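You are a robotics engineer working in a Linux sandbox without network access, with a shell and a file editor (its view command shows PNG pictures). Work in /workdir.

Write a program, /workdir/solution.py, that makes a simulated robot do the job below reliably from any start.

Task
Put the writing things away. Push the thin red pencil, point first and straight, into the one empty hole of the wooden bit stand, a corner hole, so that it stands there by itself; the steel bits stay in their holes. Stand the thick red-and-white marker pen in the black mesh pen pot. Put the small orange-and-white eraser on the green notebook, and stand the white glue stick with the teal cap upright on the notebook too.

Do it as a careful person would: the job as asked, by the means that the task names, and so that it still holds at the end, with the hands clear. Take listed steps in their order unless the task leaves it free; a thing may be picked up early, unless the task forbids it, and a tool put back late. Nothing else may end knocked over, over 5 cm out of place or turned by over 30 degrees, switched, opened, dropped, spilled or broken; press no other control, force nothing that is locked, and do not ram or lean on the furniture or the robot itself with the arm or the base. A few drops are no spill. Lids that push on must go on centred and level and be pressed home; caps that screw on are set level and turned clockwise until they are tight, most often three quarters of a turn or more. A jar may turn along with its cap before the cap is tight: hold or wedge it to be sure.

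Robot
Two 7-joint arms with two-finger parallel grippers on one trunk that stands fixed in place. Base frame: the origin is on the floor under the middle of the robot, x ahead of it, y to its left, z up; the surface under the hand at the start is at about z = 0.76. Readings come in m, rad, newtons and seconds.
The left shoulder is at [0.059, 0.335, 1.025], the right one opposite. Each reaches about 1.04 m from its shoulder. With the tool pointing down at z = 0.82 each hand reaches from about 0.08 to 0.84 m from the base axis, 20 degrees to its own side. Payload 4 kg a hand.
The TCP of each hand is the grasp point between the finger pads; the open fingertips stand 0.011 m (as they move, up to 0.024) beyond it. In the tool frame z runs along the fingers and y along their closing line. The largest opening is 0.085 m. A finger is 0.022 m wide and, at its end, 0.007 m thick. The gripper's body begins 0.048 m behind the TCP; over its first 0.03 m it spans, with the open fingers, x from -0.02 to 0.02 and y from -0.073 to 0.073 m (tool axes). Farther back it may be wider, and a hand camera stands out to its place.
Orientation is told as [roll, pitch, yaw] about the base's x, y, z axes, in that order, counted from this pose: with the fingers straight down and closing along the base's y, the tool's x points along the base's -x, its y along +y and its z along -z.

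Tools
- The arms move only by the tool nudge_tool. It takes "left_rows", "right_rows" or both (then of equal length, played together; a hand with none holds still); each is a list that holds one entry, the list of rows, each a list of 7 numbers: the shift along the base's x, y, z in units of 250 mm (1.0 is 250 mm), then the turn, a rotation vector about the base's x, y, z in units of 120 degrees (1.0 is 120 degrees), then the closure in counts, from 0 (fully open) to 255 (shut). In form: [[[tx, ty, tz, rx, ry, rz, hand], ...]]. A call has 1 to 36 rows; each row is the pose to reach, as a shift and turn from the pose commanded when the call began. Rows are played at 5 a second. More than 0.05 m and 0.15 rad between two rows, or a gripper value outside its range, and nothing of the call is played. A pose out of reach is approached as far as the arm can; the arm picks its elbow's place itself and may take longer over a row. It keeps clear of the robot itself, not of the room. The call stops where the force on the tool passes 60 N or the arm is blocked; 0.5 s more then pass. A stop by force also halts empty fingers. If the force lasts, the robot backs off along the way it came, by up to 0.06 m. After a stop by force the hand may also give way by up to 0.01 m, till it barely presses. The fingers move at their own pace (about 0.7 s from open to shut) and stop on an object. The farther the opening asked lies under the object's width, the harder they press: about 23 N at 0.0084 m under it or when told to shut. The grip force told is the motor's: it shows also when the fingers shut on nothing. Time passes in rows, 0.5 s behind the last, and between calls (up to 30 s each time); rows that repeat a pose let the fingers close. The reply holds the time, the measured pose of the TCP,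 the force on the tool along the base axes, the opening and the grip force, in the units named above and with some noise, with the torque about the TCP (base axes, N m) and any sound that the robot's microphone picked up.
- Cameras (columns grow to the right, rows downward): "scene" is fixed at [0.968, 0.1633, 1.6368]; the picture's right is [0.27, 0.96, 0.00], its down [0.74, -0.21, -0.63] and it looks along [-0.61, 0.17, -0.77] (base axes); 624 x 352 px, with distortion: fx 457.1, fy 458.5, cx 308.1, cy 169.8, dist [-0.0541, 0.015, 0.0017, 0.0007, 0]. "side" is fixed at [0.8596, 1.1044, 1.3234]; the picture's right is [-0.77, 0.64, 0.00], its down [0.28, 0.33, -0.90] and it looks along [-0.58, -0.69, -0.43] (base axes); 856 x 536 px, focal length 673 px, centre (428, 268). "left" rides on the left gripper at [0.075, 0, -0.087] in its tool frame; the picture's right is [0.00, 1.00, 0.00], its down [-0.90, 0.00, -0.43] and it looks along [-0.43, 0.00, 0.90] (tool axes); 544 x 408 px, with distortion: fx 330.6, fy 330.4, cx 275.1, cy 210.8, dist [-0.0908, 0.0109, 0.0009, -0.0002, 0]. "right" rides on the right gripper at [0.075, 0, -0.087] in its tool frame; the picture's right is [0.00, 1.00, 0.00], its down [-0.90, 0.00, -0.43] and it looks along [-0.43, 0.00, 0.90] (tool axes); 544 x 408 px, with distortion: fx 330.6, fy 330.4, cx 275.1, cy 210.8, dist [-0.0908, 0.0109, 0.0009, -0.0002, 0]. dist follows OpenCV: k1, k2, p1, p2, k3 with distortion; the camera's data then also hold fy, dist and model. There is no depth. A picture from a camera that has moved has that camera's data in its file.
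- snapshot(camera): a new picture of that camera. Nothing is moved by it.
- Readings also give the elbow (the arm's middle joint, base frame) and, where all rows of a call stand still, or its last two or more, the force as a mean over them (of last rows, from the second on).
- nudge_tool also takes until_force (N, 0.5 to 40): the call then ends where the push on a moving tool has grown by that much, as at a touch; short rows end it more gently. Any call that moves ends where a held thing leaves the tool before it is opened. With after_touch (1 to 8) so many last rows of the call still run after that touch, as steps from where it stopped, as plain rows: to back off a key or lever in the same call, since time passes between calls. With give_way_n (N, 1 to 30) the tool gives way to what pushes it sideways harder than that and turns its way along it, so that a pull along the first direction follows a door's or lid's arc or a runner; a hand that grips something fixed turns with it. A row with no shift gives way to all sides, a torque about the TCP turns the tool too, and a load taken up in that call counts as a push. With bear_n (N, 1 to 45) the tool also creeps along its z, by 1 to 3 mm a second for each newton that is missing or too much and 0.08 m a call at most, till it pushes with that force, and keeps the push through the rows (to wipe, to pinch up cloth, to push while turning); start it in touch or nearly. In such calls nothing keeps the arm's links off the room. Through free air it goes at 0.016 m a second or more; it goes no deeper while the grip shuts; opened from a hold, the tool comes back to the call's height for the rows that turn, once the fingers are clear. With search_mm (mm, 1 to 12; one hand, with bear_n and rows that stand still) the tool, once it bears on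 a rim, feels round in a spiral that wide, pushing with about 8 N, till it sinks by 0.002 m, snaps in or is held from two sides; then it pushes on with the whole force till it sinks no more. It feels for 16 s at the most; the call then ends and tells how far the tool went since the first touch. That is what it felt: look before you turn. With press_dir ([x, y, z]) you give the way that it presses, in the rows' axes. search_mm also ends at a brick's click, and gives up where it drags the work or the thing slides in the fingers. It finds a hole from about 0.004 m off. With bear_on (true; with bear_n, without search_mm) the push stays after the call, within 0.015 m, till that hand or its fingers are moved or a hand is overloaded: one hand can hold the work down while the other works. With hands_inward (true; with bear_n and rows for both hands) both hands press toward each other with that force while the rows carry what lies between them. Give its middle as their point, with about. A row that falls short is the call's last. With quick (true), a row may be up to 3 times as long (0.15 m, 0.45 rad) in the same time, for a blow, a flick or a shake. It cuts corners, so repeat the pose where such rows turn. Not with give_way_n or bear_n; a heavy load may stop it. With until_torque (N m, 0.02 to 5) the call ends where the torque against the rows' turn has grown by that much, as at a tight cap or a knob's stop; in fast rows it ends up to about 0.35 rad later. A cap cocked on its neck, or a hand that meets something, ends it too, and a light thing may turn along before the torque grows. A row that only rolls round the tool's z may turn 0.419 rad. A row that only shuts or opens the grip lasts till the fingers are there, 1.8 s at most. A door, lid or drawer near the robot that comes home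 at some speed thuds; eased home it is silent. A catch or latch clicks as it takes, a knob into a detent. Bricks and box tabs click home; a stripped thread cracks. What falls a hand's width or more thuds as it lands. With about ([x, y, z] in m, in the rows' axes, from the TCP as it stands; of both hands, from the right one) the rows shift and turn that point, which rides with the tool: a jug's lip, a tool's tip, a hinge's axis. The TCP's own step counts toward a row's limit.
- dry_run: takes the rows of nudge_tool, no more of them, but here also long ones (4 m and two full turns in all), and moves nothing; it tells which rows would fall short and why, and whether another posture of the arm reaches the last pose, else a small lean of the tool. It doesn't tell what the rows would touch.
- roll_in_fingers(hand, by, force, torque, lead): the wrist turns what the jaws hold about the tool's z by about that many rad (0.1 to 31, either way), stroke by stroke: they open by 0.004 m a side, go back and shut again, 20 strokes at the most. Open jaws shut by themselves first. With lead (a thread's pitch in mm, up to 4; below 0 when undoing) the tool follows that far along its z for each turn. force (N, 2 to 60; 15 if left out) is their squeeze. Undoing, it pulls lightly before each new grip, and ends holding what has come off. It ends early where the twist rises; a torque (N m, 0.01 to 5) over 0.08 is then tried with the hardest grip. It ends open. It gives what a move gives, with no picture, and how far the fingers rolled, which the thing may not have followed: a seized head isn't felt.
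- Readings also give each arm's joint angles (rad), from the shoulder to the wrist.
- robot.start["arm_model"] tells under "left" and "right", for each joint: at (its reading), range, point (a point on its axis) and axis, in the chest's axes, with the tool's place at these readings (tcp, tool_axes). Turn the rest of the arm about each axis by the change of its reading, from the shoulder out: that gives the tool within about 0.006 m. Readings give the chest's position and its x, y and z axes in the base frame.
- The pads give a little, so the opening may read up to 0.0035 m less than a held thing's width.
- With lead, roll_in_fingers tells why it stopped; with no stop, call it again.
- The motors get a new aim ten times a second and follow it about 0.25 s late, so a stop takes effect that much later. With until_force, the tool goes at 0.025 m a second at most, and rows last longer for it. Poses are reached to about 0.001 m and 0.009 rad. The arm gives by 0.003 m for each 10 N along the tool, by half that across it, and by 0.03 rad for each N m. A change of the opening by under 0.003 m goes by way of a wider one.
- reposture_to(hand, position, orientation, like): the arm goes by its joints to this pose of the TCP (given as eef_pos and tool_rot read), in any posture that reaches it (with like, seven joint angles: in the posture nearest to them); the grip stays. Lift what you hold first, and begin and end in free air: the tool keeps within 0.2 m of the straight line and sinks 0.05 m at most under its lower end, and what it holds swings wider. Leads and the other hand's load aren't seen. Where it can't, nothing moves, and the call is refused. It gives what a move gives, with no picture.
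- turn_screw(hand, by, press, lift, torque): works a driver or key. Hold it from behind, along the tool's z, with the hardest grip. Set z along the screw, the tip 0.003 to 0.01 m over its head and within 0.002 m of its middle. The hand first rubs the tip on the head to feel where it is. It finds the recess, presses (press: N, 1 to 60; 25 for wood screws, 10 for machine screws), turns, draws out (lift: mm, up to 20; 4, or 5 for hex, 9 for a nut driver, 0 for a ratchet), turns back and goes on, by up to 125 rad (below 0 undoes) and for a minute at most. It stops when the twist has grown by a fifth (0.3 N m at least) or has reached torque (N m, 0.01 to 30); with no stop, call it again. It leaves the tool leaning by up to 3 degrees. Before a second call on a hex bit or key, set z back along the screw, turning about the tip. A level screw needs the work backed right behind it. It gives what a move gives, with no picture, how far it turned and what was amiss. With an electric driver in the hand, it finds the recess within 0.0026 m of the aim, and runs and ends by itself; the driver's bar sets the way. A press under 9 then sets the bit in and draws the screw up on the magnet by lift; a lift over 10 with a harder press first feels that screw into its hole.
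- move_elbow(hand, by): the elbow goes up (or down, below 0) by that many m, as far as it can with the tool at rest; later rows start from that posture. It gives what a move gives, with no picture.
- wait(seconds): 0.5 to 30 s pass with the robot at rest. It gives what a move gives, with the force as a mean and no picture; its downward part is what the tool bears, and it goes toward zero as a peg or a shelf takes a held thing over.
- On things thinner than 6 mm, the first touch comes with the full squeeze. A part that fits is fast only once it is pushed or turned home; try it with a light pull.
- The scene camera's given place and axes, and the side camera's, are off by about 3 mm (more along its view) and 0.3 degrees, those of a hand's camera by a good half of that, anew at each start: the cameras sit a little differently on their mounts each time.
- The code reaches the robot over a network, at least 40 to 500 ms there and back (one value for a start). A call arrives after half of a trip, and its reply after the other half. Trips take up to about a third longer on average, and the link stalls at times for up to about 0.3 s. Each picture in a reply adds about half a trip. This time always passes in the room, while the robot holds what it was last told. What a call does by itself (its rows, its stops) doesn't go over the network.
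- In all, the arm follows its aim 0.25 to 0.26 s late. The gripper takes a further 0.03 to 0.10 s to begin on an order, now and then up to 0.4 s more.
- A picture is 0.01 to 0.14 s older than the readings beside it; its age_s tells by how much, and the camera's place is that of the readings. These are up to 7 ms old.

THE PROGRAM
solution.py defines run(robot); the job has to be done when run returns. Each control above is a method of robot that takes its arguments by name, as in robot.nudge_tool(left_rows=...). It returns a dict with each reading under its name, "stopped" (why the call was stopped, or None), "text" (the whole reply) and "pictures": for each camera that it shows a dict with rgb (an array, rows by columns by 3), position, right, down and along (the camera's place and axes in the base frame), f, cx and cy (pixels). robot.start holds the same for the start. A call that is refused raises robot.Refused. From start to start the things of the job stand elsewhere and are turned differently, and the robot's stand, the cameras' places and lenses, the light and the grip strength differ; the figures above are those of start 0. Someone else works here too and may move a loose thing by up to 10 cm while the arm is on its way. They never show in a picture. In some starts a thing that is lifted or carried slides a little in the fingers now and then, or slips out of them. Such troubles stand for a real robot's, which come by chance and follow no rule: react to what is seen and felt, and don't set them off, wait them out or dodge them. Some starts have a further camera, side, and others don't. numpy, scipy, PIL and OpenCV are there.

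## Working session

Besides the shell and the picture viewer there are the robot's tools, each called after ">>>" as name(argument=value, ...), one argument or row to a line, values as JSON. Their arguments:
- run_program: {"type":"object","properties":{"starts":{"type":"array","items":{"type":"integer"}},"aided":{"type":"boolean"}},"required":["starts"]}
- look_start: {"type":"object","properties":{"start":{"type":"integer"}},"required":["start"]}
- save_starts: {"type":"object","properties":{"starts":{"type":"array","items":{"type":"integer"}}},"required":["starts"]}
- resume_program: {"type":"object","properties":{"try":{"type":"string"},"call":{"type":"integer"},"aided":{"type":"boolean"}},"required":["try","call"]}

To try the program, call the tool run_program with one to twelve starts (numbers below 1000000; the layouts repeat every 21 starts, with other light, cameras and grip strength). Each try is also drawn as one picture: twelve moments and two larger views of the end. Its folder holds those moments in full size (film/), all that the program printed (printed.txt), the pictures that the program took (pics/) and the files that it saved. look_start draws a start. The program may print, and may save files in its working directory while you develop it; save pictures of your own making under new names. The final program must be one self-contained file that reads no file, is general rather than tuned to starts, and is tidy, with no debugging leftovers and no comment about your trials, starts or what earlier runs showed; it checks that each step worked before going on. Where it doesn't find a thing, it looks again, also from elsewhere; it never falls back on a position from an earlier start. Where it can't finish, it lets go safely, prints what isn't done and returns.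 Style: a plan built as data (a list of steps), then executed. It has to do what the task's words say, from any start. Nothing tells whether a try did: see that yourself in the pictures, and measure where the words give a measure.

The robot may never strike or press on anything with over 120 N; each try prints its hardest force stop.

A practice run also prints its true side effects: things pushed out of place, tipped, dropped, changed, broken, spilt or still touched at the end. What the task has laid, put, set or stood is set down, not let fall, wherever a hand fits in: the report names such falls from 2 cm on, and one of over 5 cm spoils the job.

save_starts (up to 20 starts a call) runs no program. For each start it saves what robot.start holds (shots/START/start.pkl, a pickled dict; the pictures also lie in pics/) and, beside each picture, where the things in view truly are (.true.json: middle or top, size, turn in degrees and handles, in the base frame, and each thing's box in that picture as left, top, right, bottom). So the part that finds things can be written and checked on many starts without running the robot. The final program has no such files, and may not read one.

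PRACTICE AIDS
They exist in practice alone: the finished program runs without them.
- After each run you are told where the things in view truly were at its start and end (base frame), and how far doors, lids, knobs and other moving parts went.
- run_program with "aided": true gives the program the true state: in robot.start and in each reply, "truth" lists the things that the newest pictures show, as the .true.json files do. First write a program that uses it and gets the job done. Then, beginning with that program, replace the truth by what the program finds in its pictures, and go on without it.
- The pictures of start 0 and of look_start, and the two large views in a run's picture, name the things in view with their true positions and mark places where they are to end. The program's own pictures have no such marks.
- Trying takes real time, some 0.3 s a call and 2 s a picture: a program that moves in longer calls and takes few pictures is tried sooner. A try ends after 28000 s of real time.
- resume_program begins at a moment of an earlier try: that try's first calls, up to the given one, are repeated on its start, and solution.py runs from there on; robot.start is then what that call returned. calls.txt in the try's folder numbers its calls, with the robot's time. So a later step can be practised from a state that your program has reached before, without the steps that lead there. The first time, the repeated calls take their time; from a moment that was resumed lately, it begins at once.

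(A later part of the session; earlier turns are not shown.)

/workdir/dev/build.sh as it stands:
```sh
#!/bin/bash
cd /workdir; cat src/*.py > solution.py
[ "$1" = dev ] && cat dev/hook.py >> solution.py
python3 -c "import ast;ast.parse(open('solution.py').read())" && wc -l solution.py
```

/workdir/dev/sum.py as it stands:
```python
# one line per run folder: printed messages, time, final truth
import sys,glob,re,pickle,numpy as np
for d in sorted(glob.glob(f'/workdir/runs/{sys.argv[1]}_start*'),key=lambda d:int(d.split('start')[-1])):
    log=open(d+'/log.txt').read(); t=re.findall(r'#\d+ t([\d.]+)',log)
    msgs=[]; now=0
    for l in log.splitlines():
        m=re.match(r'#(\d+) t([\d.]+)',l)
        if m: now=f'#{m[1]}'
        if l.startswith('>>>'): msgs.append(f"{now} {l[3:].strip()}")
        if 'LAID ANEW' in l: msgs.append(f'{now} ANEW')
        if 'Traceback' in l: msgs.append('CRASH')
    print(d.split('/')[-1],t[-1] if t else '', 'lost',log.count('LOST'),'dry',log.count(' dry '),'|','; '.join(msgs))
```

View /workdir/view/g.png

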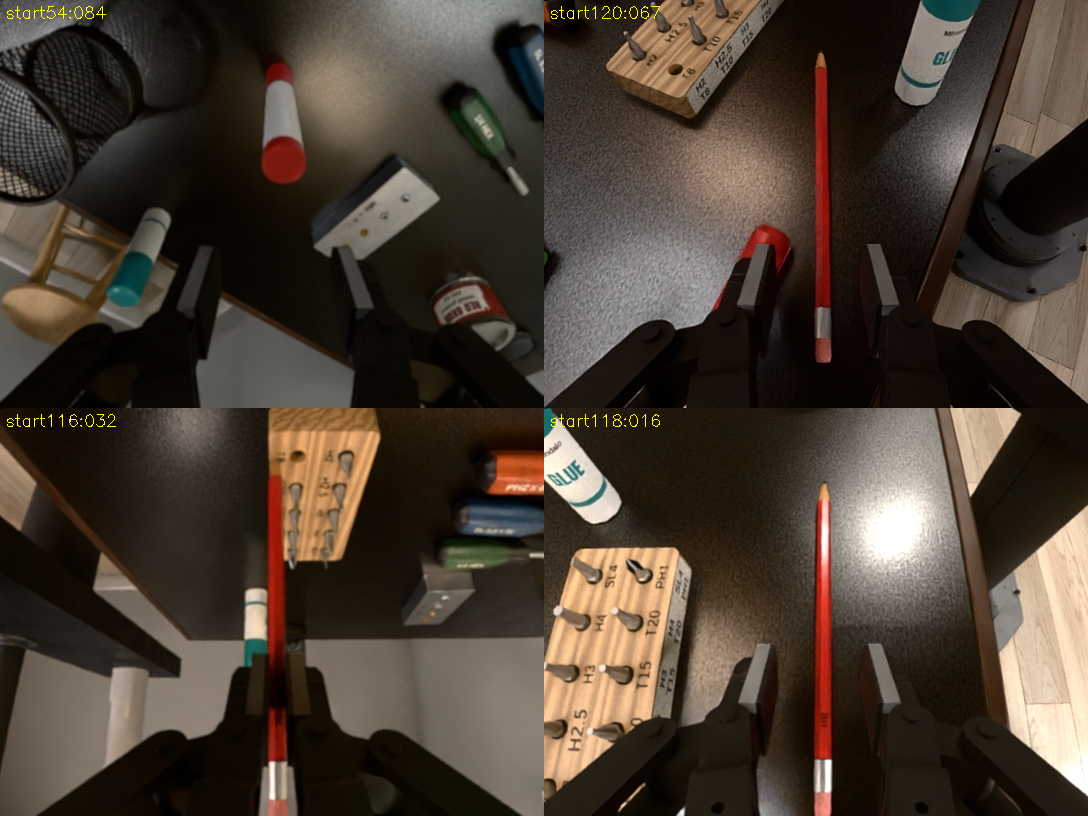

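```bash
cd /workdir && dev/build.sh dev
```

```text
1895 solution.py
```

>>> run_program(
  starts=[14,15,19,3,4,7,35,53,54,120,125,130],
  aided=true,
)

```text
start 14: the program ran to its end; ended at 143 s after 101 calls; force stops 0; side effects: none; picture: runs/041_start14/film.png
truly, at the start (base frame, m): pencil middle [0.509, 0.057, 0.764], turned -135.0 degrees; stand hole for the size eight star bit top [0.626, 0.05, 0.77], turned -135.0 degrees; marker pen middle [0.651, 0.198, 0.769], turned -135.0 degrees; pen pot middle [0.335, -0.171, 0.809], turned -73.0 degrees; eraser middle [0.727, 0.27, 0.766], turned 126.0 degrees; notebook middle [0.868, -0.03, 0.766], turned 54.0 degrees; glue stick middle [0.495, 0.089, 0.808], turned 123.0 degrees; small cross bit middle [0.558, -0.018, 0.783], turned -45.0 degrees; narrow flat bit middle [0.576, -0.036, 0.783], turned -45.0 degrees; size twenty star bit middle [0.575, -0.001, 0.783], turned -45.0 degrees; four millimetre hex bit middle [0.593, -0.019, 0.783], turned -45.0 degrees; size fifteen star bit middle [0.592, 0.016, 0.783], turned -45.0 degrees
truly, at the end (base frame, m): pencil middle [0.628, 0.045, 0.856], turned 113.0 degrees; stand hole for the size eight star bit top [0.627, 0.049, 0.77], turned -136.0 degrees; marker pen middle [0.331, -0.174, 0.831], turned -115.0 degrees; pen pot middle [0.335, -0.171, 0.809], turned -73.0 degrees; eraser middle [0.829, 0.002, 0.779], turned 128.0 degrees; notebook middle [0.868, -0.03, 0.766], turned 54.0 degrees; glue stick middle [0.887, -0.042, 0.821], turned -165.0 degrees; right lamp switch middle [0.571, -0.947, 1.124], turned to 9.0 degrees (shut -9.0, open 9.0); ring light switch middle [0.61, -0.907, 1.124], turned to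 9.0 degrees (shut -9.0, open 9.0); left lamp switch middle [0.65, -0.868, 1.124], turned to 9.0 degrees (shut -9.0, open 9.0)
truly, parts that move: right lamp switch turns from -9 (shut) to 9 (open) degrees: 9 at the start, 9 to 9 on the way, 9 at the end; ring light switch turns from -9 (shut) to 9 (open) degrees: 9 at the start, 9 to 9 on the way, 9 at the end; left lamp switch turns from -9 (shut) to 9 (open) degrees: 9 at the start, 9 to 9 on the way, 9 at the end

start 15: the program ran to its end; ended at 191 s after 101 calls; force stops 0; side effects: none; picture: runs/041_start15/film.png
truly, at the start (base frame, m): pencil middle [0.544, -0.049, 0.764], turned -135.0 degrees; stand hole for the size eight star bit top [0.661, -0.056, 0.77], turned -135.0 degrees; marker pen middle [0.686, 0.092, 0.769], turned -135.0 degrees; pen pot middle [0.537, -0.262, 0.809], turned -13.0 degrees; eraser middle [0.776, 0.228, 0.766], turned -57.0 degrees; notebook middle [0.875, 0.006, 0.766], turned 49.0 degrees; glue stick middle [0.531, -0.012, 0.808], turned -165.0 degrees; small cross bit middle [0.593, -0.124, 0.783], turned -45.0 degrees; narrow flat bit middle [0.612, -0.142, 0.783], turned -45.0 degrees; size twenty star bit middle [0.61, -0.107, 0.783], turned -45.0 degrees; four millimetre hex bit middle [0.629, -0.125, 0.783], turned -45.0 degrees; size fifteen star bit middle [0.627, -0.09, 0.783], turned -45.0 degrees; three millimetre hex bit middle [0.646, -0.108, 0.783], turned -45.0 degrees; bit stand middle [0.636, -0.099, 0.769], turned -135.0 degrees; size ten star bit middle [0.644, -0.073, 0.783], turned -45.0 degrees; two and a half millimetre hex bit middle [0.663, -0.091, 0.783], turned -45.0 degrees
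truly, at the end (base frame, m): pencil middle [0.661, -0.06, 0.856], turned 89.0 degrees; stand hole for the size eight star bit top [0.661, -0.056, 0.77], turned -135.0 degrees; marker pen middle [0.536, -0.269, 0.831], turned -70.0 degrees; pen pot middle [0.537, -0.263, 0.809], turned -13.0 degrees; eraser middle [0.839, 0.038, 0.779], turned -56.0 degrees; notebook middle [0.875, 0.006, 0.766], turned 49.0 degrees; glue stick middle [0.896, -0.008, 0.821], turned -119.0 degrees

start 19: the program ran to its end; ended at 210 s after 143 calls; force stops 0; side effects: none; picture: runs/041_start19/film.png
truly, at the start (base frame, m): pencil middle [0.544, 0.021, 0.764], turned -135.0 degrees; stand hole for the size eight star bit top [0.661, 0.015, 0.77], turned -135.0 degrees; marker pen middle [0.686, 0.163, 0.769], turned -135.0 degrees; pen pot middle [0.4, -0.081, 0.809], turned -59.0 degrees; eraser middle [0.617, 0.153, 0.766], turned 51.0 degrees; notebook middle [0.881, 0.038, 0.766], turned -136.0 degrees; glue stick middle [0.37, -0.192, 0.808], turned -119.0 degrees; small cross bit middle [0.593, -0.053, 0.783], turned -45.0 degrees; narrow flat bit middle [0.612, -0.071, 0.783], turned -45.0 degrees; size twenty star bit middle [0.61, -0.036, 0.783], turned -45.0 degrees; four millimetre hex bit middle [0.629, -0.054, 0.783], turned -45.0 degrees; size fifteen star bit middle [0.627, -0.019, 0.783], turned -45.0 degrees; size ten star bit middle [0.644, -0.002, 0.783], turned -45.0 degrees; three millimetre hex bit middle [0.646, -0.037, 0.783], turned -45.0 degrees; left slotted screw middle [0.615, -0.278, 0.777], turned -129.0 degrees; right cross screw middle [0.63, -0.259, 0.777], turned -129.0 degrees
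truly, at the end (base frame, m): pencil middle [0.665, 0.006, 0.856], turned 133.0 degrees; stand hole for the size eight star bit top [0.664, 0.009, 0.77], turned -137.0 degrees; marker pen middle [0.403, -0.079, 0.831], turned -115.0 degrees; pen pot middle [0.4, -0.081, 0.809], turned -59.0 degrees; eraser middle [0.865, 0.095, 0.779], turned 13.0 degrees; notebook middle [0.881, 0.038, 0.766], turned -136.0 degrees; glue stick middle [0.896, 0.021, 0.821], turned -168.0 degrees; right lamp switch middle [0.606, -0.982, 1.124], turned to 9.0 degrees (shut -9.0, open 9.0)
truly, parts that move: right lamp switch turns from -9 (shut) to 9 (open) degrees: 9 at the start, 9 to 9 on the way, 9 at the end
  the pencil didn't stand by itself

start 3: the program ran to its end; ended at 205 s after 106 calls; force stops 0; side effects: none; picture: runs/041_start3/film.png
truly, at the start (base frame, m): pencil middle [0.58, -0.014, 0.764], turned -135.0 degrees; stand hole for the size eight star bit top [0.697, -0.021, 0.77], turned -135.0 degrees; marker pen middle [0.721, 0.127, 0.769], turned -135.0 degrees; pen pot middle [0.354, -0.182, 0.809], turned 43.0 degrees; eraser middle [0.873, 0.152, 0.766], turned -66.0 degrees; notebook middle [0.964, -0.115, 0.766], turned -150.0 degrees; glue stick middle [0.535, -0.183, 0.808], turned -143.0 degrees; size twenty star bit middle [0.646, -0.071, 0.783], turned -45.0 degrees; small cross bit middle [0.629, -0.088, 0.783], turned -45.0 degrees; size fifteen star bit middle [0.663, -0.054, 0.783], turned -45.0 degrees; bit stand middle [0.672, -0.064, 0.769], turned -135.0 degrees; four millimetre hex bit middle [0.664, -0.09, 0.783], turned -45.0 degrees; three millimetre hex bit middle [0.681, -0.073, 0.783],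 turned -45.0 degrees; narrow flat bit middle [0.647, -0.107, 0.783], turned -45.0 degrees; two and a half millimetre hex bit middle [0.698, -0.056, 0.783], turned -45.0 degrees
truly, at the end (base frame, m): pencil middle [0.7, -0.03, 0.856], turned 106.0 degrees; stand hole for the size eight star bit top [0.699, -0.025, 0.77], turned -137.0 degrees; marker pen middle [0.356, -0.179, 0.831], turned -116.0 degrees; pen pot middle [0.354, -0.182, 0.809], turned 43.0 degrees; eraser middle [0.963, -0.177, 0.779], turned -101.0 degrees; notebook middle [0.964, -0.115, 0.766], turned -150.0 degrees; glue stick middle [0.922, -0.115, 0.821], turned -83.0 degrees

start 4: the program ran to its end; ended at 187 s after 129 calls; force stops 0; side effects: eraser tipped; picture: runs/041_start4/film.png
truly, at the start (base frame, m): pencil middle [0.509, 0.057, 0.764], turned -135.0 degrees; stand hole for the size eight star bit top [0.626, 0.05, 0.77], turned -135.0 degrees; marker pen middle [0.651, 0.198, 0.769], turned -135.0 degrees; pen pot middle [0.414, -0.187, 0.809], turned 49.0 degrees; eraser middle [0.843, 0.456, 0.766], turned -116.0 degrees; notebook middle [0.919, -0.022, 0.766], turned -51.0 degrees; glue stick middle [0.365, -0.133, 0.808], turned -35.0 degrees; small cross bit middle [0.558, -0.018, 0.783], turned -45.0 degrees; narrow flat bit middle [0.576, -0.036, 0.783], turned -45.0 degrees; size twenty star bit middle [0.575, -0.001, 0.783], turned -45.0 degrees; four millimetre hex bit middle [0.593, -0.019, 0.783], turned -45.0 degrees; right slotted screw middle [0.564, -0.261, 0.777], turned -129.0 degrees; screw test block middle [0.587, -0.233, 0.77], turned -129.0 degrees; size fifteen star bit middle [0.592, 0.016, 0.783], turned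 -45.0 degrees; three millimetre hex bit middle [0.61, -0.002, 0.783], turned -45.0 degrees; bit stand middle [0.601, 0.007, 0.769], turned -135.0 degrees
truly, at the end (base frame, m): pencil middle [0.629, 0.045, 0.856], turned 150.0 degrees; stand hole for the size eight star bit top [0.628, 0.047, 0.77], turned -136.0 degrees; marker pen middle [0.411, -0.186, 0.831], turned -118.0 degrees; pen pot middle [0.414, -0.187, 0.809], turned 49.0 degrees; eraser middle [0.866, -0.037, 0.779], turned 160.0 degrees; notebook middle [0.919, -0.022, 0.766], turned -51.0 degrees; glue stick middle [0.917, 0.016, 0.821], turned -8.0 degrees; right lamp switch middle [0.571, -0.947, 1.124], turned to 9.0 degrees (shut -9.0, open 9.0); ring light switch middle [0.61, -0.907, 1.124], turned to 9.0 degrees (shut -9.0, open 9.0); left lamp switch middle [0.65, -0.868, 1.124], turned to 9.0 degrees (shut -9.0, open 9.0)
truly, parts that move: right lamp switch turns from -9 (shut) to 9 (open) degrees: 9 at the start, 9 to 9 on the way, 9 at the end; ring light switch turns from -9 (shut) to 9 (open) degrees: 9 at the start, 9 to 9 on the way, 9 at the end; left lamp switch turns from -9 (shut) to 9 (open) degrees: 9 at the start, 9 to 9 on the way, 9 at the end
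  the eraser slipped out of the fingers
  the eraser slipped out of the fingers

start 7: the program ran to its end; ended at 201 s after 126 calls; force stops 0; side effects: none; picture: runs/041_start7/film.png
truly, at the start (base frame, m): pencil middle [0.544, 0.092, 0.764], turned -135.0 degrees; stand hole for the size eight star bit top [0.661, 0.086, 0.77], turned -135.0 degrees; marker pen middle [0.686, 0.233, 0.769], turned -135.0 degrees; pen pot middle [0.38, -0.02, 0.809], turned -106.0 degrees; eraser middle [0.928, 0.424, 0.766], turned 153.0 degrees; notebook middle [0.9, 0.192, 0.766], turned -37.0 degrees; glue stick middle [0.417, -0.112, 0.808], turned -82.0 degrees; small cross bit middle [0.593, 0.018, 0.783], turned -45.0 degrees; narrow flat bit middle [0.612, -0.001, 0.783], turned -45.0 degrees
truly, at the end (base frame, m): pencil middle [0.664, 0.079, 0.856], turned 116.0 degrees; stand hole for the size eight star bit top [0.663, 0.082, 0.77], turned -136.0 degrees; marker pen middle [0.379, -0.015, 0.831], turned -117.0 degrees; pen pot middle [0.38, -0.02, 0.809], turned -106.0 degrees; eraser middle [0.939, 0.231, 0.779], turned 142.0 degrees; notebook middle [0.9, 0.192, 0.766], turned -37.0 degrees; glue stick middle [0.883, 0.17, 0.821], turned -25.0 degrees; right lamp switch middle [0.606, -0.911, 1.124], turned to 9.0 degrees (shut -9.0, open 9.0); ring light switch middle [0.646, -0.872, 1.124], turned to 9.0 degrees (shut -9.0, open 9.0)
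truly, parts that move: right lamp switch turns from -9 (shut) to 9 (open) degrees: 9 at the start, 9 to 9 on the way, 9 at the end; ring light switch turns from -9 (shut) to 9 (open) degrees: 9 at the start, 9 to 9 on the way, 9 at the end
  the glue slipped out of the fingers

start 35: the program ran to its end; ended at 263 s after 218 calls; force stops 0; side effects: marker on the floor; marker was dropped, not set down; picture: runs/041_start35/film.png
truly, at the start (base frame, m): pencil middle [0.509, 0.057, 0.764], turned -135.0 degrees; stand hole for the size eight star bit top [0.626, 0.05, 0.77], turned -135.0 degrees; marker pen middle [0.651, 0.198, 0.769], turned -135.0 degrees; pen pot middle [0.335, -0.171, 0.809], turned -73.0 degrees; eraser middle [0.727, 0.27, 0.766], turned 126.0 degrees; notebook middle [0.868, -0.03, 0.766], turned 54.0 degrees; glue stick middle [0.495, 0.089, 0.808], turned 123.0 degrees; small cross bit middle [0.558, -0.018, 0.783], turned -45.0 degrees; narrow flat bit middle [0.576, -0.036, 0.783], turned -45.0 degrees; left slotted screw middle [0.579, -0.243, 0.777], turned -129.0 degrees; right slotted screw middle [0.564, -0.261, 0.777], turned -129.0 degrees; screw test block middle [0.587, -0.233, 0.77], turned -129.0 degrees; size twenty star bit middle [0.575, -0.001, 0.783], turned -45.0 degrees; four millimetre hex bit middle [0.593, -0.019, 0.783], turned -45.0 degrees; size fifteen star bit middle [0.592, 0.016, 0.783], turned -45.0 degrees; three millimetre hex bit middle [0.61, -0.002, 0.783], turned -45.0 degrees
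truly, at the end (base frame, m): pencil middle [0.62, 0.052, 0.856], turned -20.0 degrees; stand hole for the size eight star bit top [0.624, 0.052, 0.77], turned -134.0 degrees; marker pen middle [0.268, 0.145, 0.009], turned -45.0 degrees; pen pot middle [0.335, -0.171, 0.809], turned -73.0 degrees; eraser middle [0.827, 0.002, 0.779], turned 84.0 degrees; notebook middle [0.868, -0.03, 0.766], turned 54.0 degrees; glue stick middle [0.882, -0.043, 0.821], turned 98.0 degrees; right lamp switch middle [0.571, -0.947, 1.124], turned to 9.0 degrees (shut -9.0, open 9.0); ring light switch middle [0.61, -0.907, 1.124], turned to 9.0 degrees (shut -9.0, open 9.0); left lamp switch middle [0.65, -0.868, 1.124], turned to 9.0 degrees (shut -9.0, open 9.0)
truly, parts that move: right lamp switch turns from -9 (shut) to 9 (open) degrees: 9 at the start, 9 to 9 on the way, 9 at the end; ring light switch turns from -9 (shut) to 9 (open) degrees: 9 at the start, 9 to 9 on the way, 9 at the end; left lamp switch turns from -9 (shut) to 9 (open) degrees: 9 at the start, 9 to 9 on the way, 9 at the end
  the marker slipped out of the fingers
  the marker slipped out of the fingers
  the marker is nowhere to be seen
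  the marker is nowhere to be seen
  the marker is nowhere to be seen
NOT DONE: stand the marker in the pen pot

start 53: the program ran to its end; ended at 151 s after 112 calls; force stops 0; side effects: none; picture: runs/041_start53/film.png
truly, at the start (base frame, m): pencil middle [0.42, 0.4, 0.764], turned -90.0 degrees; stand hole for the size eight star bit top [0.507, 0.478, 0.77], turned -90.0 degrees; marker pen middle [0.42, 0.6, 0.769], turned -90.0 degrees; pen pot middle [0.497, 0.101, 0.809], turned 36.0 degrees; eraser middle [0.429, 0.833, 0.766], turned -17.0 degrees; notebook middle [0.703, 0.67, 0.766], turned -87.0 degrees; glue stick middle [0.469, 0.259, 0.808], turned 85.0 degrees; size ten star bit middle [0.507, 0.454, 0.783], turned 0.0 degrees; size fifteen star bit middle [0.507, 0.43, 0.783], turned 0.0 degrees; size twenty star bit middle [0.507, 0.406, 0.783], turned 0.0 degrees; two millimetre hex bit middle [0.533, 0.478, 0.783], turned 0.0 degrees; two and a half millimetre hex bit middle [0.533, 0.454, 0.783], turned 0.0 degrees; small cross bit middle [0.507, 0.382, 0.783], turned 0.0 degrees; three millimetre hex bit middle [0.533, 0.43, 0.783], turned 0.0 degrees; four millimetre hex bit middle [0.533, 0.406, 0.783], turned 0.0 degrees; bit stand middle [0.52, 0.43, 0.769], turned -90.0 degrees
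truly, at the end (base frame, m): pencil middle [0.511, 0.48, 0.856], turned -155.0 degrees; stand hole for the size eight star bit top [0.508, 0.478, 0.77], turned -91.0 degrees; marker pen middle [0.5, 0.101, 0.831], turned -138.0 degrees; pen pot middle [0.497, 0.101, 0.809], turned 36.0 degrees; eraser middle [0.652, 0.663, 0.779], turned -39.0 degrees; notebook middle [0.703, 0.67, 0.766], turned -87.0 degrees; glue stick middle [0.727, 0.664, 0.821], turned 164.0 degrees
  the marker slipped out of the fingers

start 54: the program ran to its end; ended at 290 s after 205 calls; force stops 0; side effects: none; picture: runs/041_start54/film.png
truly, at the start (base frame, m): pencil middle [0.32, 0.45, 0.764], turned -90.0 degrees; stand hole for the size eight star bit top [0.407, 0.528, 0.77], turned -90.0 degrees; marker pen middle [0.32, 0.65, 0.769], turned -90.0 degrees; pen pot middle [0.33, 0.221, 0.809], turned 152.0 degrees; eraser middle [0.355, 0.925, 0.766], turned -94.0 degrees; notebook middle [0.676, 0.694, 0.766], turned 113.0 degrees; glue stick middle [0.441, 0.154, 0.808], turned 51.0 degrees; small cross bit middle [0.407, 0.432, 0.783], turned 0.0 degrees; size twenty star bit middle [0.407, 0.456, 0.783], turned 0.0 degrees; size fifteen star bit middle [0.407, 0.48, 0.783], turned 0.0 degrees; narrow flat bit middle [0.433, 0.432, 0.783], turned 0.0 degrees; four millimetre hex bit middle [0.433, 0.456, 0.783], turned 0.0 degrees; size ten star bit middle [0.407, 0.504, 0.783], turned 0.0 degrees; three millimetre hex bit middle [0.433, 0.48, 0.783], turned 0.0 degrees; bit stand middle [0.42, 0.48, 0.769], turned -90.0 degrees; two and a half millimetre hex bit middle [0.433, 0.504, 0.783], turned 0.0 degrees
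truly, at the end (base frame, m): pencil middle [0.412, 0.532, 0.856], turned -139.0 degrees; stand hole for the size eight star bit top [0.409, 0.529, 0.77], turned -91.0 degrees; marker pen middle [0.332, 0.211, 0.831], turned -110.0 degrees; pen pot middle [0.33, 0.221, 0.809], turned 152.0 degrees; eraser middle [0.648, 0.687, 0.779], turned -156.0 degrees; notebook middle [0.676, 0.694, 0.766], turned 113.0 degrees; glue stick middle [0.721, 0.713, 0.821], turned 21.0 degrees
  the pencil slipped out of the fingers
  the marker slipped out of the fingers
  the left arm finds no way there
  the left arm finds no way there
  the marker slipped out of the fingers over the pot

start 120: the program ran to its end; ended at 165 s after 122 calls; force stops 0; side effects: none; picture: runs/041_start120/film.png
truly, at the start (base frame, m): pencil middle [0.544, -0.049, 0.764], turned -135.0 degrees; stand hole for the size eight star bit top [0.661, -0.056, 0.77], turned -135.0 degrees; marker pen middle [0.686, 0.092, 0.769], turned -135.0 degrees; pen pot middle [0.537, -0.262, 0.809], turned -13.0 degrees; eraser middle [0.776, 0.228, 0.766], turned -57.0 degrees; notebook middle [0.875, 0.006, 0.766], turned 49.0 degrees; glue stick middle [0.531, -0.012, 0.808], turned -165.0 degrees; size ten star bit middle [0.644, -0.073, 0.783], turned -45.0 degrees; size fifteen star bit middle [0.627, -0.09, 0.783], turned -45.0 degrees; size twenty star bit middle [0.61, -0.107, 0.783], turned -45.0 degrees; small cross bit middle [0.593, -0.124, 0.783], turned -45.0 degrees; bit stand middle [0.636, -0.099, 0.769], turned -135.0 degrees; two and a half millimetre hex bit middle [0.663, -0.091, 0.783], turned -45.0 degrees; three millimetre hex bit middle [0.646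, -0.108, 0.783], turned -45.0 degrees; four millimetre hex bit middle [0.629, -0.125, 0.783], turned -45.0 degrees; narrow flat bit middle [0.612, -0.142, 0.783], turned -45.0 degrees
truly, at the end (base frame, m): pencil middle [0.662, -0.06, 0.856], turned 101.0 degrees; stand hole for the size eight star bit top [0.661, -0.056, 0.77], turned -135.0 degrees; marker pen middle [0.533, -0.267, 0.831], turned -102.0 degrees; pen pot middle [0.537, -0.262, 0.809], turned -13.0 degrees; eraser middle [0.842, 0.042, 0.779], turned -56.0 degrees; notebook middle [0.875, 0.006, 0.766], turned 49.0 degrees; glue stick middle [0.892, -0.006, 0.821], turned -114.0 degrees
  the marker slipped out of the fingers

start 125: the program ran to its end; ended at 298 s after 240 calls; force stops 0; side effects: none; picture: runs/041_start125/film.png
truly, at the start (base frame, m): pencil middle [0.509, -0.014, 0.764], turned -135.0 degrees; stand hole for the size eight star bit top [0.626, -0.021, 0.77], turned -135.0 degrees; marker pen middle [0.651, 0.127, 0.769], turned -135.0 degrees; pen pot middle [0.445, -0.242, 0.809], turned 59.0 degrees; eraser middle [0.706, 0.245, 0.766], turned 24.0 degrees; notebook middle [0.849, -0.091, 0.766], turned -130.0 degrees; glue stick middle [0.513, -0.059, 0.808], turned -147.0 degrees; right slotted screw middle [0.564, -0.332, 0.777], turned -129.0 degrees; left slotted screw middle [0.579, -0.313, 0.777], turned -129.0 degrees; right cross screw middle [0.594, -0.295, 0.777], turned -129.0 degrees; left cross screw middle [0.61, -0.276, 0.777], turned -129.0 degrees; screw test block middle [0.587, -0.304, 0.77], turned -129.0 degrees; narrow flat bit middle [0.576, -0.107, 0.783], turned -45.0 degrees; small cross bit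 middle [0.558, -0.088, 0.783], turned -45.0 degrees; four millimetre hex bit middle [0.593, -0.09, 0.783], turned -45.0 degrees; magnetic bit handle middle [0.678, -0.233, 0.771], turned -44.0 degrees
truly, at the end (base frame, m): pencil middle [0.627, -0.025, 0.856], turned 117.0 degrees; stand hole for the size eight star bit top [0.627, -0.021, 0.77], turned -135.0 degrees; marker pen middle [0.634, -0.231, 0.77], turned -41.0 degrees; pen pot middle [0.444, -0.243, 0.809], turned 58.0 degrees; eraser middle [0.812, -0.062, 0.779], turned 50.0 degrees; notebook middle [0.849, -0.091, 0.766], turned -130.0 degrees; glue stick middle [0.873, -0.106, 0.821], turned 96.0 degrees; right lamp switch middle [0.571, -1.018, 1.124], turned to 9.0 degrees (shut -9.0, open 9.0); ring light switch middle [0.61, -0.978, 1.124], turned to 9.0 degrees (shut -9.0, open 9.0)
truly, parts that move: right lamp switch turns from -9 (shut) to 9 (open) degrees: 9 at the start, 9 to 9 on the way, 9 at the end; ring light switch turns from -9 (shut) to 9 (open) degrees: 9 at the start, 9 to 9 on the way, 9 at the end
  the marker slipped out of the fingers over the pot
  the eraser slipped out of the fingers
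  the left arm fell short of its goal
  and the left arm fell short of its goal
  the left arm fell short of its goal
  and the left arm fell short of its goal
  the left arm fell short of its goal
  and the left arm fell short of its goal
  the left arm fell short of its goal
  and the left arm fell short of its goal
  the left arm fell short of its goal
  and the left arm fell short of its goal
  the left arm fell short of its goal
  and the left arm fell short of its goal
  the left arm fell short of its goal
  no grip on the glue serves
  the glue slipped out of the fingers

start 130: the program ran to its end; ended at 162 s after 105 calls; force stops 0; side effects: none; picture: runs/041_start130/film.png
truly, at the start (base frame, m): pencil middle [0.509, 0.057, 0.764], turned -135.0 degrees; stand hole for the size eight star bit top [0.626, 0.05, 0.77], turned -135.0 degrees; marker pen middle [0.651, 0.198, 0.769], turned -135.0 degrees; pen pot middle [0.414, -0.187, 0.809], turned 49.0 degrees; eraser middle [0.843, 0.456, 0.766], turned -116.0 degrees; notebook middle [0.919, -0.022, 0.766], turned -51.0 degrees; glue stick middle [0.365, -0.133, 0.808], turned -35.0 degrees; small cross bit middle [0.558, -0.018, 0.783], turned -45.0 degrees; narrow flat bit middle [0.576, -0.036, 0.783], turned -45.0 degrees; screw test block middle [0.587, -0.233, 0.77], turned -129.0 degrees; four millimetre hex bit middle [0.593, -0.019, 0.783], turned -45.0 degrees; size twenty star bit middle [0.575, -0.001, 0.783], turned -45.0 degrees; size fifteen star bit middle [0.592, 0.016, 0.783], turned -45.0 degrees; three millimetre hex bit middle [0.61, -0.002, 0.783], turned -45.0 degrees; magnetic bit handle middle [0.678, -0.162, 0.771], turned -44.0 degrees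; bit stand middle [0.601, 0.007, 0.769], turned -135.0 degrees
truly, at the end (base frame, m): pencil middle [0.622, 0.052, 0.856], turned -28.0 degrees; stand hole for the size eight star bit top [0.626, 0.05, 0.77], turned -135.0 degrees; marker pen middle [0.412, -0.186, 0.831], turned -113.0 degrees; pen pot middle [0.414, -0.187, 0.809], turned 49.0 degrees; eraser middle [0.866, -0.037, 0.779], turned 159.0 degrees; notebook middle [0.919, -0.022, 0.766], turned -51.0 degrees; glue stick middle [0.92, 0.013, 0.821], turned -8.0 degrees; right lamp switch middle [0.571, -0.947, 1.124], turned to 9.0 degrees (shut -9.0, open 9.0); ring light switch middle [0.61, -0.907, 1.124], turned to 9.0 degrees (shut -9.0, open 9.0); left lamp switch middle [0.65, -0.868, 1.124], turned to 9.0 degrees (shut -9.0, open 9.0)
truly, parts that move: right lamp switch turns from -9 (shut) to 9 (open) degrees: 9 at the start, 9 to 9 on the way, 9 at the end; ring light switch turns from -9 (shut) to 9 (open) degrees: 9 at the start, 9 to 9 on the way, 9 at the end; left lamp switch turns from -9 (shut) to 9 (open) degrees: 9 at the start, 9 to 9 on the way, 9 at the end
```

```bash
cd /workdir && python3 dev/sum.py 041; cat dev/lg.sh; grep -n '>>>' runs/041_start125/log.txt | head -5
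```

```text
041_start3 203.3 lost 0 dry 0 | 
041_start4 186.6 lost 0 dry 0 | #72 the eraser slipped out of the fingers; #86 the eraser slipped out of the fingers
041_start7 201.2 lost 0 dry 0 | #94 the glue slipped out of the fingers
041_start14 142.9 lost 0 dry 0 | 
041_start15 189.0 lost 0 dry 0 | 
041_start19 210.2 lost 0 dry 0 | #43 the pencil didn't stand by itself
041_start35 263.1 lost 1 dry 0 | #57 the marker slipped out of the fingers; #72 the marker slipped out of the fingers; #120 the marker is nowhere to be seen; #185 the marker is nowhere to be seen; #213 the marker is nowhere to be seen; #216 NOT DONE: stand the marker in the pen pot
041_start53 151.0 lost 0 dry 0 | #51 the marker slipped out of the fingers
041_start54 289.2 lost 0 dry 11 | #18 the pencil slipped out of the fingers; #75 the marker slipped out of the fingers; #91 the left arm finds no way there; #114 the left arm finds no way there; #140 ANEW; #160 the marker slipped out of the fingers over the pot
041_start120 165.0 lost 0 dry 0 | #60 the marker slipped out of the fingers
041_start125 297.6 lost 1 dry 0 | #57 the marker slipped out of the fingers over the pot; #71 the eraser slipped out of the fingers; #118 the left arm fell short of its goal; #119 and the left arm fell short of its goal; #124 the left arm fell short of its goal; #125 and the left arm fell short of its goal; #130 the left arm fell short of its goal; #131 and the left arm fell short of its goal; #139 the left arm fell short of its goal; #140 and the left arm fell short of its goal; #145 the left arm fell short of its goal; #146 and the left arm fell short of its goal; #154 the left arm fell short of its goal; #155 and the left arm fell short of its goal; #163 the left arm fell short of its goal; #201 ANEW; #203 no grip on the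 glue serves; #214 the glue slipped out of the fingers
041_start130 161.6 lost 0 dry 0 | 
#!/bin/bash
# lg.sh run from to
sed -e 's/ cpu [0-9.]*//' -e 's/ f\[[^]]*\]//' -e 's/STOP stopped in row \([0-9]*\) ([a-z]* hand): the force on the tool changed.*/TOUCH/' -e 's/centre \[[^]]*\] true/true/' -e 's/ hole \[.*//' -e 's/^ *//' -e 's/\b0\.\([0-9]\)/.\1/g' /workdir/runs/$1/log.txt | grep -v -E "snap|paint_ends|${4:-zzzz}" | sed -n "$2,$3p" | cut -c1-${W:-130}
106:>>>   the marker slipped out of the fingers over the pot
130:>>>   the eraser slipped out of the fingers
204:>>>   the left arm fell short of its goal
206:>>>   and the left arm fell short of its goal
214:>>>   the left arm fell short of its goal
```

```bash
cd /workdir && dev/lg.sh runs/041_start125 52 125 best_route | cut -c1-190
```

```text
sed: can't read /workdir/runs/runs/041_start125/log.txt: No such file or directory
```

```bash
cd /workdir && sed -n '88,128p' runs/041_start125/log.txt | cut -c1-200; echo ...; sed -n '186,225p' runs/041_start125/log.txt | cut -c1-220; echo ...; tail -32 runs/041_start125/log.txt | cut -c1-200
```

```text
#46 snap left
    see marker 0.98 [0.651 0.126] err [-0 -1 0] -2.8
    best_grip left [0.61 0.09 0.79 0.74 0.79] w0.018 cost 4.9 cpu 0.0
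    best_route to [0.61 0.09 0.82 0.74 0.79] cost 1.2 cpu 0.2
#48 t71.6 nudge l n8 p[0.6063 0.0859 0.8148] y42 t45 w0.0442 f[-0.7 0.3 -0.6] q[1.3 1.5 -0.6 0.8 -1.0]
#49 snap left
    see marker 0.93 [0.650 0.126] err [-1 -1 0] -1.5
    best_grip left [0.61 0.08 0.79 0.76 0.79] w0.018 cost 5.6 cpu 0.0
#50 t73.8 nudge l n7 uf p[0.6080 0.0852 0.7869] y44 t45 w0.0442 f[-0.3 0.0 0.4] q[1.3 1.5 -0.6 0.8 -1.1]
#51 t74.9 nudge l n1 p[0.6079 0.0851 0.7872] y44 t45 w0.0206 f[-0.3 -1.0 0.7] q[1.3 1.5 -0.6 0.8 -1.1]
#52 t76.3 nudge l n4 p[0.6077 0.0853 0.8272] y44 t45 w0.02 f[-0.9 1.1 -1.0] q[1.3 1.5 -0.6 0.8 -1.1]
    best_route to [0.55 -0.11 1.03 1.31 -0.78] cost 3.5 cpu 0.3
#54 t80.6 nudge l n17 p[0.5529 -0.1155 1.0267] y75 t-45 w0.02 f[-0.3 -0.1 -0.5] q[0.9 1.1 -1.4 1.6 -1.3]
#55 snap left
      TRUTH marker [0.651 0.127 0.769] -> [0.547 -0.133 0.967] yaw -135.0->-11.0 tilt 90 z [0.899, 1.034]
    see pot 0.70 [0.444 -0.242] up err [-1 0 0]
    best_route to [0.45 -0.22 1.01 1.31 -0.78] cost 1.0 cpu 0.3
#57 t83.2 nudge l n7 p[0.4489 -0.2228 1.0112] y75 t-45 w0.0003 f[0.1 0.2 0.1] q[0.9 1.3 -1.4 1.4 -1.4] STOP stopped in row 7 (left hand): the held thing left the tool; the commanded pose is now the me
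>>>   the marker slipped out of the fingers over the pot
    see marker 1.00 [0.444 -0.242] up err [-103 -109 -133]
#58 t84.4 nudge l n1 p[0.4489 -0.2228 1.0112] y75 t-45 w0.04 f[0.5 0.0 -0.4] q[0.9 1.3 -1.4 1.4 -1.4]
#59 t86.0 nudge l n5 p[0.4495 -0.2227 1.0809] y75 t-45 w0.04 f[0.0 -0.4 -0.1] q[0.9 1.1 -1.3 1.5 -1.5]
#60 snap left
      TRUTH marker [0.547 -0.133 0.967] -> [0.634 -0.231 0.770] yaw -11.0->-41.0 tilt 126 z [0.755, 0.784]
    find_in_pot 0.62 [-0.48 0.16 0.86] err [-251 -14 53] cpu 0.0
    see marker 0.62 [0.444 -0.242] up err [-190 -11 53]
    best_grip left [0.70 0.25 0.79 0.37 0.60] w0.022 cost 6.9 cpu 0.3
    best_route to [0.62 0.21 0.90 0.37 0.45] cost 3.4 cpu 0.3
#62 t90.3 nudge l n15 p[0.6208 0.2151 0.9033] y21 t26 w0.048 f[0.8 -0.3 1.1] q[1.1 1.7 -0.7 0.7 -0.1]
#63 snap left
    see eraser 0.98 [0.706 0.246] err [-0 1 0] 1.5
    best_grip left [0.70 0.24 0.79 0.44 0.60] w0.022 cost 6.6 cpu 0.3
    best_route to [0.70 0.24 0.81 0.44 0.60] cost 0.9 cpu 0.2
#65 t92.9 nudge l n6 p[0.7013 0.2424 0.8084] y25 t34 w0.048 f[0.5 0.5 0.0] q[0.9 1.6 -0.9 0.4 -0.1]
#66 snap left
    see eraser 0.98 [0.702 0.244] err [-4 -1 0] 1.5
    best_grip left [0.70 0.24 0.79 0.44 0.60] w0.022 cost 6.6 cpu 0.4
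#67 t95.2 nudge l n6 uf p[0.6960 0.2419 0.7886] y26 t35 w0.048 f[-0.3 -0.7 1.1] q[0.9 1.7 -0.9 0.3 -0.1]
#68 t96.3 nudge l n1 p[0.6959 0.2419 0.7886] y26 t35 w0.022 f[0.4 0.1 -0.1] q[0.9 1.7 -0.9 0.3 -0.1]
#69 t97.7 nudge l n4 p[0.6959 0.2416 0.8286] y26 t34 w0.022 f[0.0 -0.6 0.3] q[1.0 1.7 -0.9 0.4 -0.1]
    best_route to [0.71 0.01 0.99 -0.67 0.61] cost 2.3 cpu 0.3
...
#107 t143.2 nudge l n4 p[0.5110 -0.0525 0.8733] y-75 t40 w0.0241 f[0.2 -0.4 0.6] q[-0.5 1.8 -0.9 0.3 1.8]
    best_route to [0.76 -0.06 1.01 -0.42 0.71] cost 2.2 cpu 0.4
#109 t146.9 nudge l n11 p[0.7607 -0.0591 1.0070] y-24 t40 w0.0241 f[0.3 -0.4 -0.3] q[0.5 1.0 -0.5 0.7 0.2]
#110 snap left
      TRUTH glue [0.513 -0.059 0.808] -> [0.765 -0.062 0.942] yaw -147.0->-101.0 tilt 1 z [0.893, 0.991]
    see notebook 0.80 [0.827 -0.077] err [-22 14 0] -3.3
    best_route to [0.74 -0.08 1.01 -0.49 0.71] cost 0.2 cpu 0.3
#112 t148.9 nudge l n4 p[0.7415 -0.0788 1.0046] y-28 t40 w0.0241 f[-0.4 0.6 -0.6] q[0.5 1.1 -0.6 0.6 0.3]
#113 snap left
      TRUTH glue [0.765 -0.062 0.942] -> [0.747 -0.081 0.940] yaw -101.0->-105.0 tilt 0 z [0.891, 0.988]
    see notebook 0.86 [0.845 -0.090] err [-4 1 0] 0.2
    best_route to [0.76 -0.06 1.01 -0.43 0.71] cost 0.2 cpu 0.3
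#115 t150.8 nudge l n4 p[0.7587 -0.0576 1.0060] y-25 t41 w0.0241 f[0.0 -0.2 -0.2] q[0.5 1.1 -0.6 0.7 0.2]
#116 snap left
      TRUTH glue [0.747 -0.081 0.940] -> [0.764 -0.060 0.941] yaw -105.0->-102.0 tilt 0 z [0.893, 0.99]
    see notebook 0.84 [0.844 -0.092] err [-5 -1 0] 1.0
    best_route to [0.86 -0.11 0.88 -0.42 0.71] cost 1.6 cpu 0.3
#118 t153.3 nudge l n7 p[0.8595 -0.1062 0.8860] y-24 t41 w0.0241 f[-2.0 0.5 7.2] q[0.6 0.5 -0.6 0.8 0.1]
>>>   the left arm fell short of its goal
#119 t155.1 nudge l n5 p[0.8590 -0.1060 0.9464] y-24 t40 w0.0241 f[-0.4 -0.3 -0.2] q[0.6 0.3 -0.5 0.9 -0.0]
>>>   and the left arm fell short of its goal
    best_route to [0.76 -0.06 1.01 -0.42 0.71] cost 0.8 cpu 0.3
#121 t157.3 nudge l n6 p[0.7573 -0.0606 1.0068] y-24 t40 w0.0241 f[-0.3 0.8 -0.3] q[0.6 1.1 -0.5 0.7 0.2]
#122 snap left
      TRUTH glue [0.764 -0.060 0.941] -> [0.761 -0.062 0.942] yaw -102.0->-101.0 tilt 2 z [0.893, 0.991]
    see notebook 0.83 [0.842 -0.091] err [-7 -0 0] 3.8
    best_route to [0.86 -0.10 0.88 -0.37 0.71] cost 1.6 cpu 0.3
#124 t159.8 nudge l n7 p[0.8581 -0.1059 0.8864] y-21 t41 w0.0241 f[-1.3 0.9 6.9] q[0.6 0.5 -0.6 0.8 -0.0]
>>>   the left arm fell short of its goal
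#125 t161.5 nudge l n5 p[0.8578 -0.1044 0.9456] y-21 t40 w0.0241 f[1.0 0.8 -0.4] q[0.6 0.3 -0.5 0.9 -0.1]
>>>   and the left arm fell short of its goal
    best_route to [0.75 -0.06 1.01 -0.37 0.71] cost 0.8 cpu 0.3
#127 t163.7 nudge l n6 p[0.7538 -0.0644 1.0060] y-21 t40 w0.0241 f[-0.7 0.6 -0.4] q[0.6 1.1 -0.5 0.7 0.1]
#128 snap left
      TRUTH glue [0.761 -0.062 0.942] -> [0.756 -0.065 0.941] yaw -101.0->-98.0 tilt 4 z [0.892, 0.991]
    see notebook 0.85 [0.845 -0.092] err [-4 -1 0] -0.5
    best_route to [0.86 -0.11 0.88 -0.44 0.71] cost 1.7 cpu 0.3
#130 t166.2 nudge l n7 p[0.8608 -0.1077 0.8863] y-26 t41 w0.0241 f[-2.7 0.7 8.0] q[0.5 0.5 -0.6 0.8 0.1]
>>>   the left arm fell short of its goal
#131 t167.7 nudge l n5 p[0.8600 -0.1055 0.9471] y-25 t41 w0.0241 f[-0.4 0.4 -0.1] q[0.6 0.3 -0.5 0.9 0.0]
...
#223 t273.7 nudge l n8 p[0.5203 -0.0097 0.8215] y-149 t45 w0.0511 f[0.4 -0.3 0.2] q[0.3 0.8 -0.8 1.8 2.4]
#224 snap left
    see glue 0.99 [0.499 -0.021] err [2 4 -1] -88.8
    best_grip left [0.52 -0.01 0.79 -2.56 0.79] w0.025 cost 13.8 cpu 0.1
#225 t276.1 nudge l n8 uf p[0.5216 -0.0070 0.7878] y-147 t45 w0.039 f[-0.8 0.5 -0.3] q[0.3 0.8 -0.8 1.7 2.5]
#226 t277.1 nudge l n1 p[0.5216 -0.0071 0.7877] y-147 t45 w0.0242 f[-1.4 0.2 -0.3] q[0.3 0.8 -0.8 1.7 2.5]
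#227 t278.4 nudge l n4 p[0.5220 -0.0069 0.8279] y-147 t45 w0.0242 f[-0.2 0.1 -0.2] q[0.3 0.8 -0.8 1.8 2.4]
    best_route to [0.73 -0.09 1.00 -3.26 -0.78] cost 4.0 cpu 0.3
#229 t283.0 nudge l n18 p[0.7311 -0.0934 0.9981] y173 t-45 w0.0242 f[0.5 0.0 -0.4] q[0.6 1.1 -0.1 0.6 2.6]
#230 snap left
      TRUTH glue [0.497 -0.025 0.773] -> [0.746 -0.095 0.968] yaw 122.0->97.0 tilt 0 z [0.919, 1.016]
    see notebook 0.85 [0.833 -0.076] err [-16 15 0] 2.7
    best_route to [0.86 -0.10 0.88 3.01 -0.78] cost 1.5 cpu 0.3
#232 t285.7 nudge l n7 p[0.8585 -0.1050 0.8769] y173 t-45 w0.0242 f[1.0 0.3 -1.3] q[0.5 0.5 -0.1 0.7 2.6]
#233 t288.1 nudge l n15 uf p[0.8582 -0.1051 0.8521] y172 t-45 w0.0242 f[-0.4 0.3 0.7] q[0.6 0.5 -0.2 0.7 2.6] STOP stopped in row 10 (left hand): the force on the tool changed by as much as was asked;
    see glue 1.00 [0.873 -0.107] up err [127 -12 -142]
#234 t289.3 nudge l n1 p[0.8582 -0.1050 0.8521] y172 t-45 w0.0444 f[-0.5 -0.9 0.7] q[0.6 0.5 -0.2 0.7 2.6]
#235 t290.9 nudge l n5 p[0.8010 -0.0974 0.9381] y172 t-45 w0.0444 f[0.1 0.2 -0.4] q[0.6 0.9 -0.1 0.6 2.6]
#236 snap left
      TRUTH glue [0.746 -0.095 0.968] -> [0.873 -0.106 0.821] yaw 97.0->96.0 tilt 0 z [0.773, 0.87]
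    see glue 0.91 [0.876 -0.104] up err [3 2 0]
    best_route to [0.23 0.78 1.05 5.24 0.00] cost 7.1 cpu 0.2
#238 t297.6 nudge l n28 p[0.2301 0.7806 1.0546] y-60 t0 w0.0444 f[-0.8 0.5 0.0] q[1.1 1.3 -0.5 1.5 2.7]
#239 snap scene
#240 snap side
    find_in_hole 0.80 lean [0.023 -0.012] err [-2 -2 -1] cpu 0.0
    see pencil 0.80 [0.625 -0.027] up err [-2 -2 -1]
    find_in_pot 0.26 [-0.48 -0.31 -0.82] err [-172 43 50] cpu 0.0
    find_in_pot 0.53 [0.21 0.44 -0.87] err [-222 -71 54] cpu 0.0
    see marker 0.53 [0.444 -0.242] up err [-190 -11 54]
    see eraser 0.88 [0.807 -0.064] err [-5 -2 -0] -3.0
    see glue 0.85 [0.865 -0.108] up err [-8 -2 0]
```

```bash
cd /workdir && cat dev/mont.py; python3 dev/mont.py g 041_start125:60 041_start125:240 041_start125:110 041_start125:103 ; sed -n '170,187p' runs/041_start125/log.txt | cut -c1-200; cat dev/slips.py
```

```text
# mont.py out RUN:n RUN:n ...  -> montage of the snapshots that follow/equal call n
import sys,glob,pickle,cv2,numpy as np
ims=[]
for a in sys.argv[2:]:
    run,n=a.split(':'); fs=[f for f in sorted(glob.glob(f'/workdir/runs/{run}/v*.pkl')) if int(f[-7:-4])>=int(n)]
    d=pickle.load(open(fs[0],'rb')); im=cv2.imdecode(d['picture']['rgb'],1)[...,::-1]
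    im=cv2.resize(np.ascontiguousarray(im),(544,408)); cv2.putText(im,run[4:]+':'+fs[0][-7:-4],(5,18),0,0.55,(0,255,255),1); ims.append(im)
k=2 if len(ims) in (2,4) else 3 if len(ims)>1 else 1
while len(ims)%k: ims.append(ims[0]*0)
cv2.imwrite(f'/workdir/view/{sys.argv[1]}.png',np.vstack([np.hstack(ims[i:i+k]) for i in range(0,len(ims),k)]))
#98 snap left
      TRUTH eraser [0.721 0.000 0.966] -> [0.812 -0.062 0.779] yaw 50.0->50.0 tilt 0 z [0.773, 0.785]
    see eraser 0.97 [0.809 -0.060] err [-3 2 -0] 1.4
    best_grip left [0.51 -0.05 0.83 -1.31 0.70] w0.025 cost 5.3 cpu 0.4
    best_route to [0.48 0.08 0.96 -1.31 0.70] cost 2.4 cpu 0.2
#100 t133.7 nudge l n12 p[0.4772 0.0820 0.9563] y-75 t40 w0.0512 f[-0.8 -0.6 -0.3] q[-0.4 2.0 -0.9 0.6 1.8]
#101 snap left
    see glue 0.94 [0.512 -0.056] up err [-1 3 0]
    best_grip left [0.51 -0.05 0.83 -1.31 0.70] w0.025 cost 5.3 cpu 0.5
    best_route to [0.51 -0.05 0.89 -1.31 0.70] cost 1.0 cpu 0.2
#103 t136.7 nudge l n7 p[0.5099 -0.0522 0.8936] y-75 t40 w0.0512 f[0.4 -0.4 0.3] q[-0.4 1.8 -0.9 0.3 1.6]
#104 snap left
    see glue 0.91 [0.512 -0.057] up err [-1 2 0]
    best_grip left [0.51 -0.05 0.83 -1.31 0.70] w0.025 cost 5.3 cpu 0.5
#105 t140.7 nudge l n14 uf p[0.5112 -0.0524 0.8340] y-75 t40 w0.0512 f[0.1 0.0 0.2] q[-0.6 1.9 -0.9 0.2 1.8]
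#106 t141.9 nudge l n1 p[0.5118 -0.0521 0.8334] y-75 t40 w0.0248 f[0.7 1.1 0.7] q[-0.6 1.9 -0.9 0.1 1.8]
#107 t143.2 nudge l n4 p[0.5110 -0.0525 0.8733] y-75 t40 w0.0241 f[0.2 -0.4 0.6] q[-0.5 1.8 -0.9 0.3 1.8]
    best_route to [0.76 -0.06 1.01 -0.42 0.71] cost 2.2 cpu 0.4
import sys,glob,re,numpy as np
for d in sorted(glob.glob('/workdir/runs/0[2-9]*_start*')):
    if int(d.split('/')[-1][:3])<int(sys.argv[1]): continue
    try: L=open(d+'/log.txt').read().splitlines()
    except Exception: continue
    for i,l in enumerate(L):
        m=re.match(r'>>>\s+(?:and )?the (\w+) slipped',l)
        if not m: continue
        mv=[x for x in L[:i] if re.match(r'#\d+ t[\d.]+ nudge',x)]
        g=lambda x:(float(re.search(r' t([\d.]+) ',x)[1]),np.array(re.search(r' p\[([^\]]*)\]',x)[1].split(),float),*map(int,re.search(r' y(-?\d+) t(-?\d+)',x).groups()))
        t,p,y,tl=g(mv[-1]); t0,p0,y0,tl0=g(mv[-2])
        shut=[x for x in mv if ' n1 ' in x][-1]; ts,ps,*_=g(shut)
        tr=next((x for x in L[i:] if f'TRUTH {m[1]}' in x or '>>>' in x and x is not l),'')
        e=re.search(r'-> \[([^\]]*)\] yaw \S+>(\S+) tilt',tr); 
        q=np.array(e[1].split(),float) if e else None
        row=re.search(r'row (\d+)',mv[-1])
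        print(d.split('/')[-1],m[1],f'{t-ts:4.1f}s after grip, moved {np.linalg.norm((p-ps)[:2]):.2f} h {p[2]-.76:.2f} yaw {y} tilt {tl}', f'end-hand {np.round((q-p)[:2],2)} z {q[2]} from pick {np.round((q-ps)[:2],2)}' if e else 'stayed')
```

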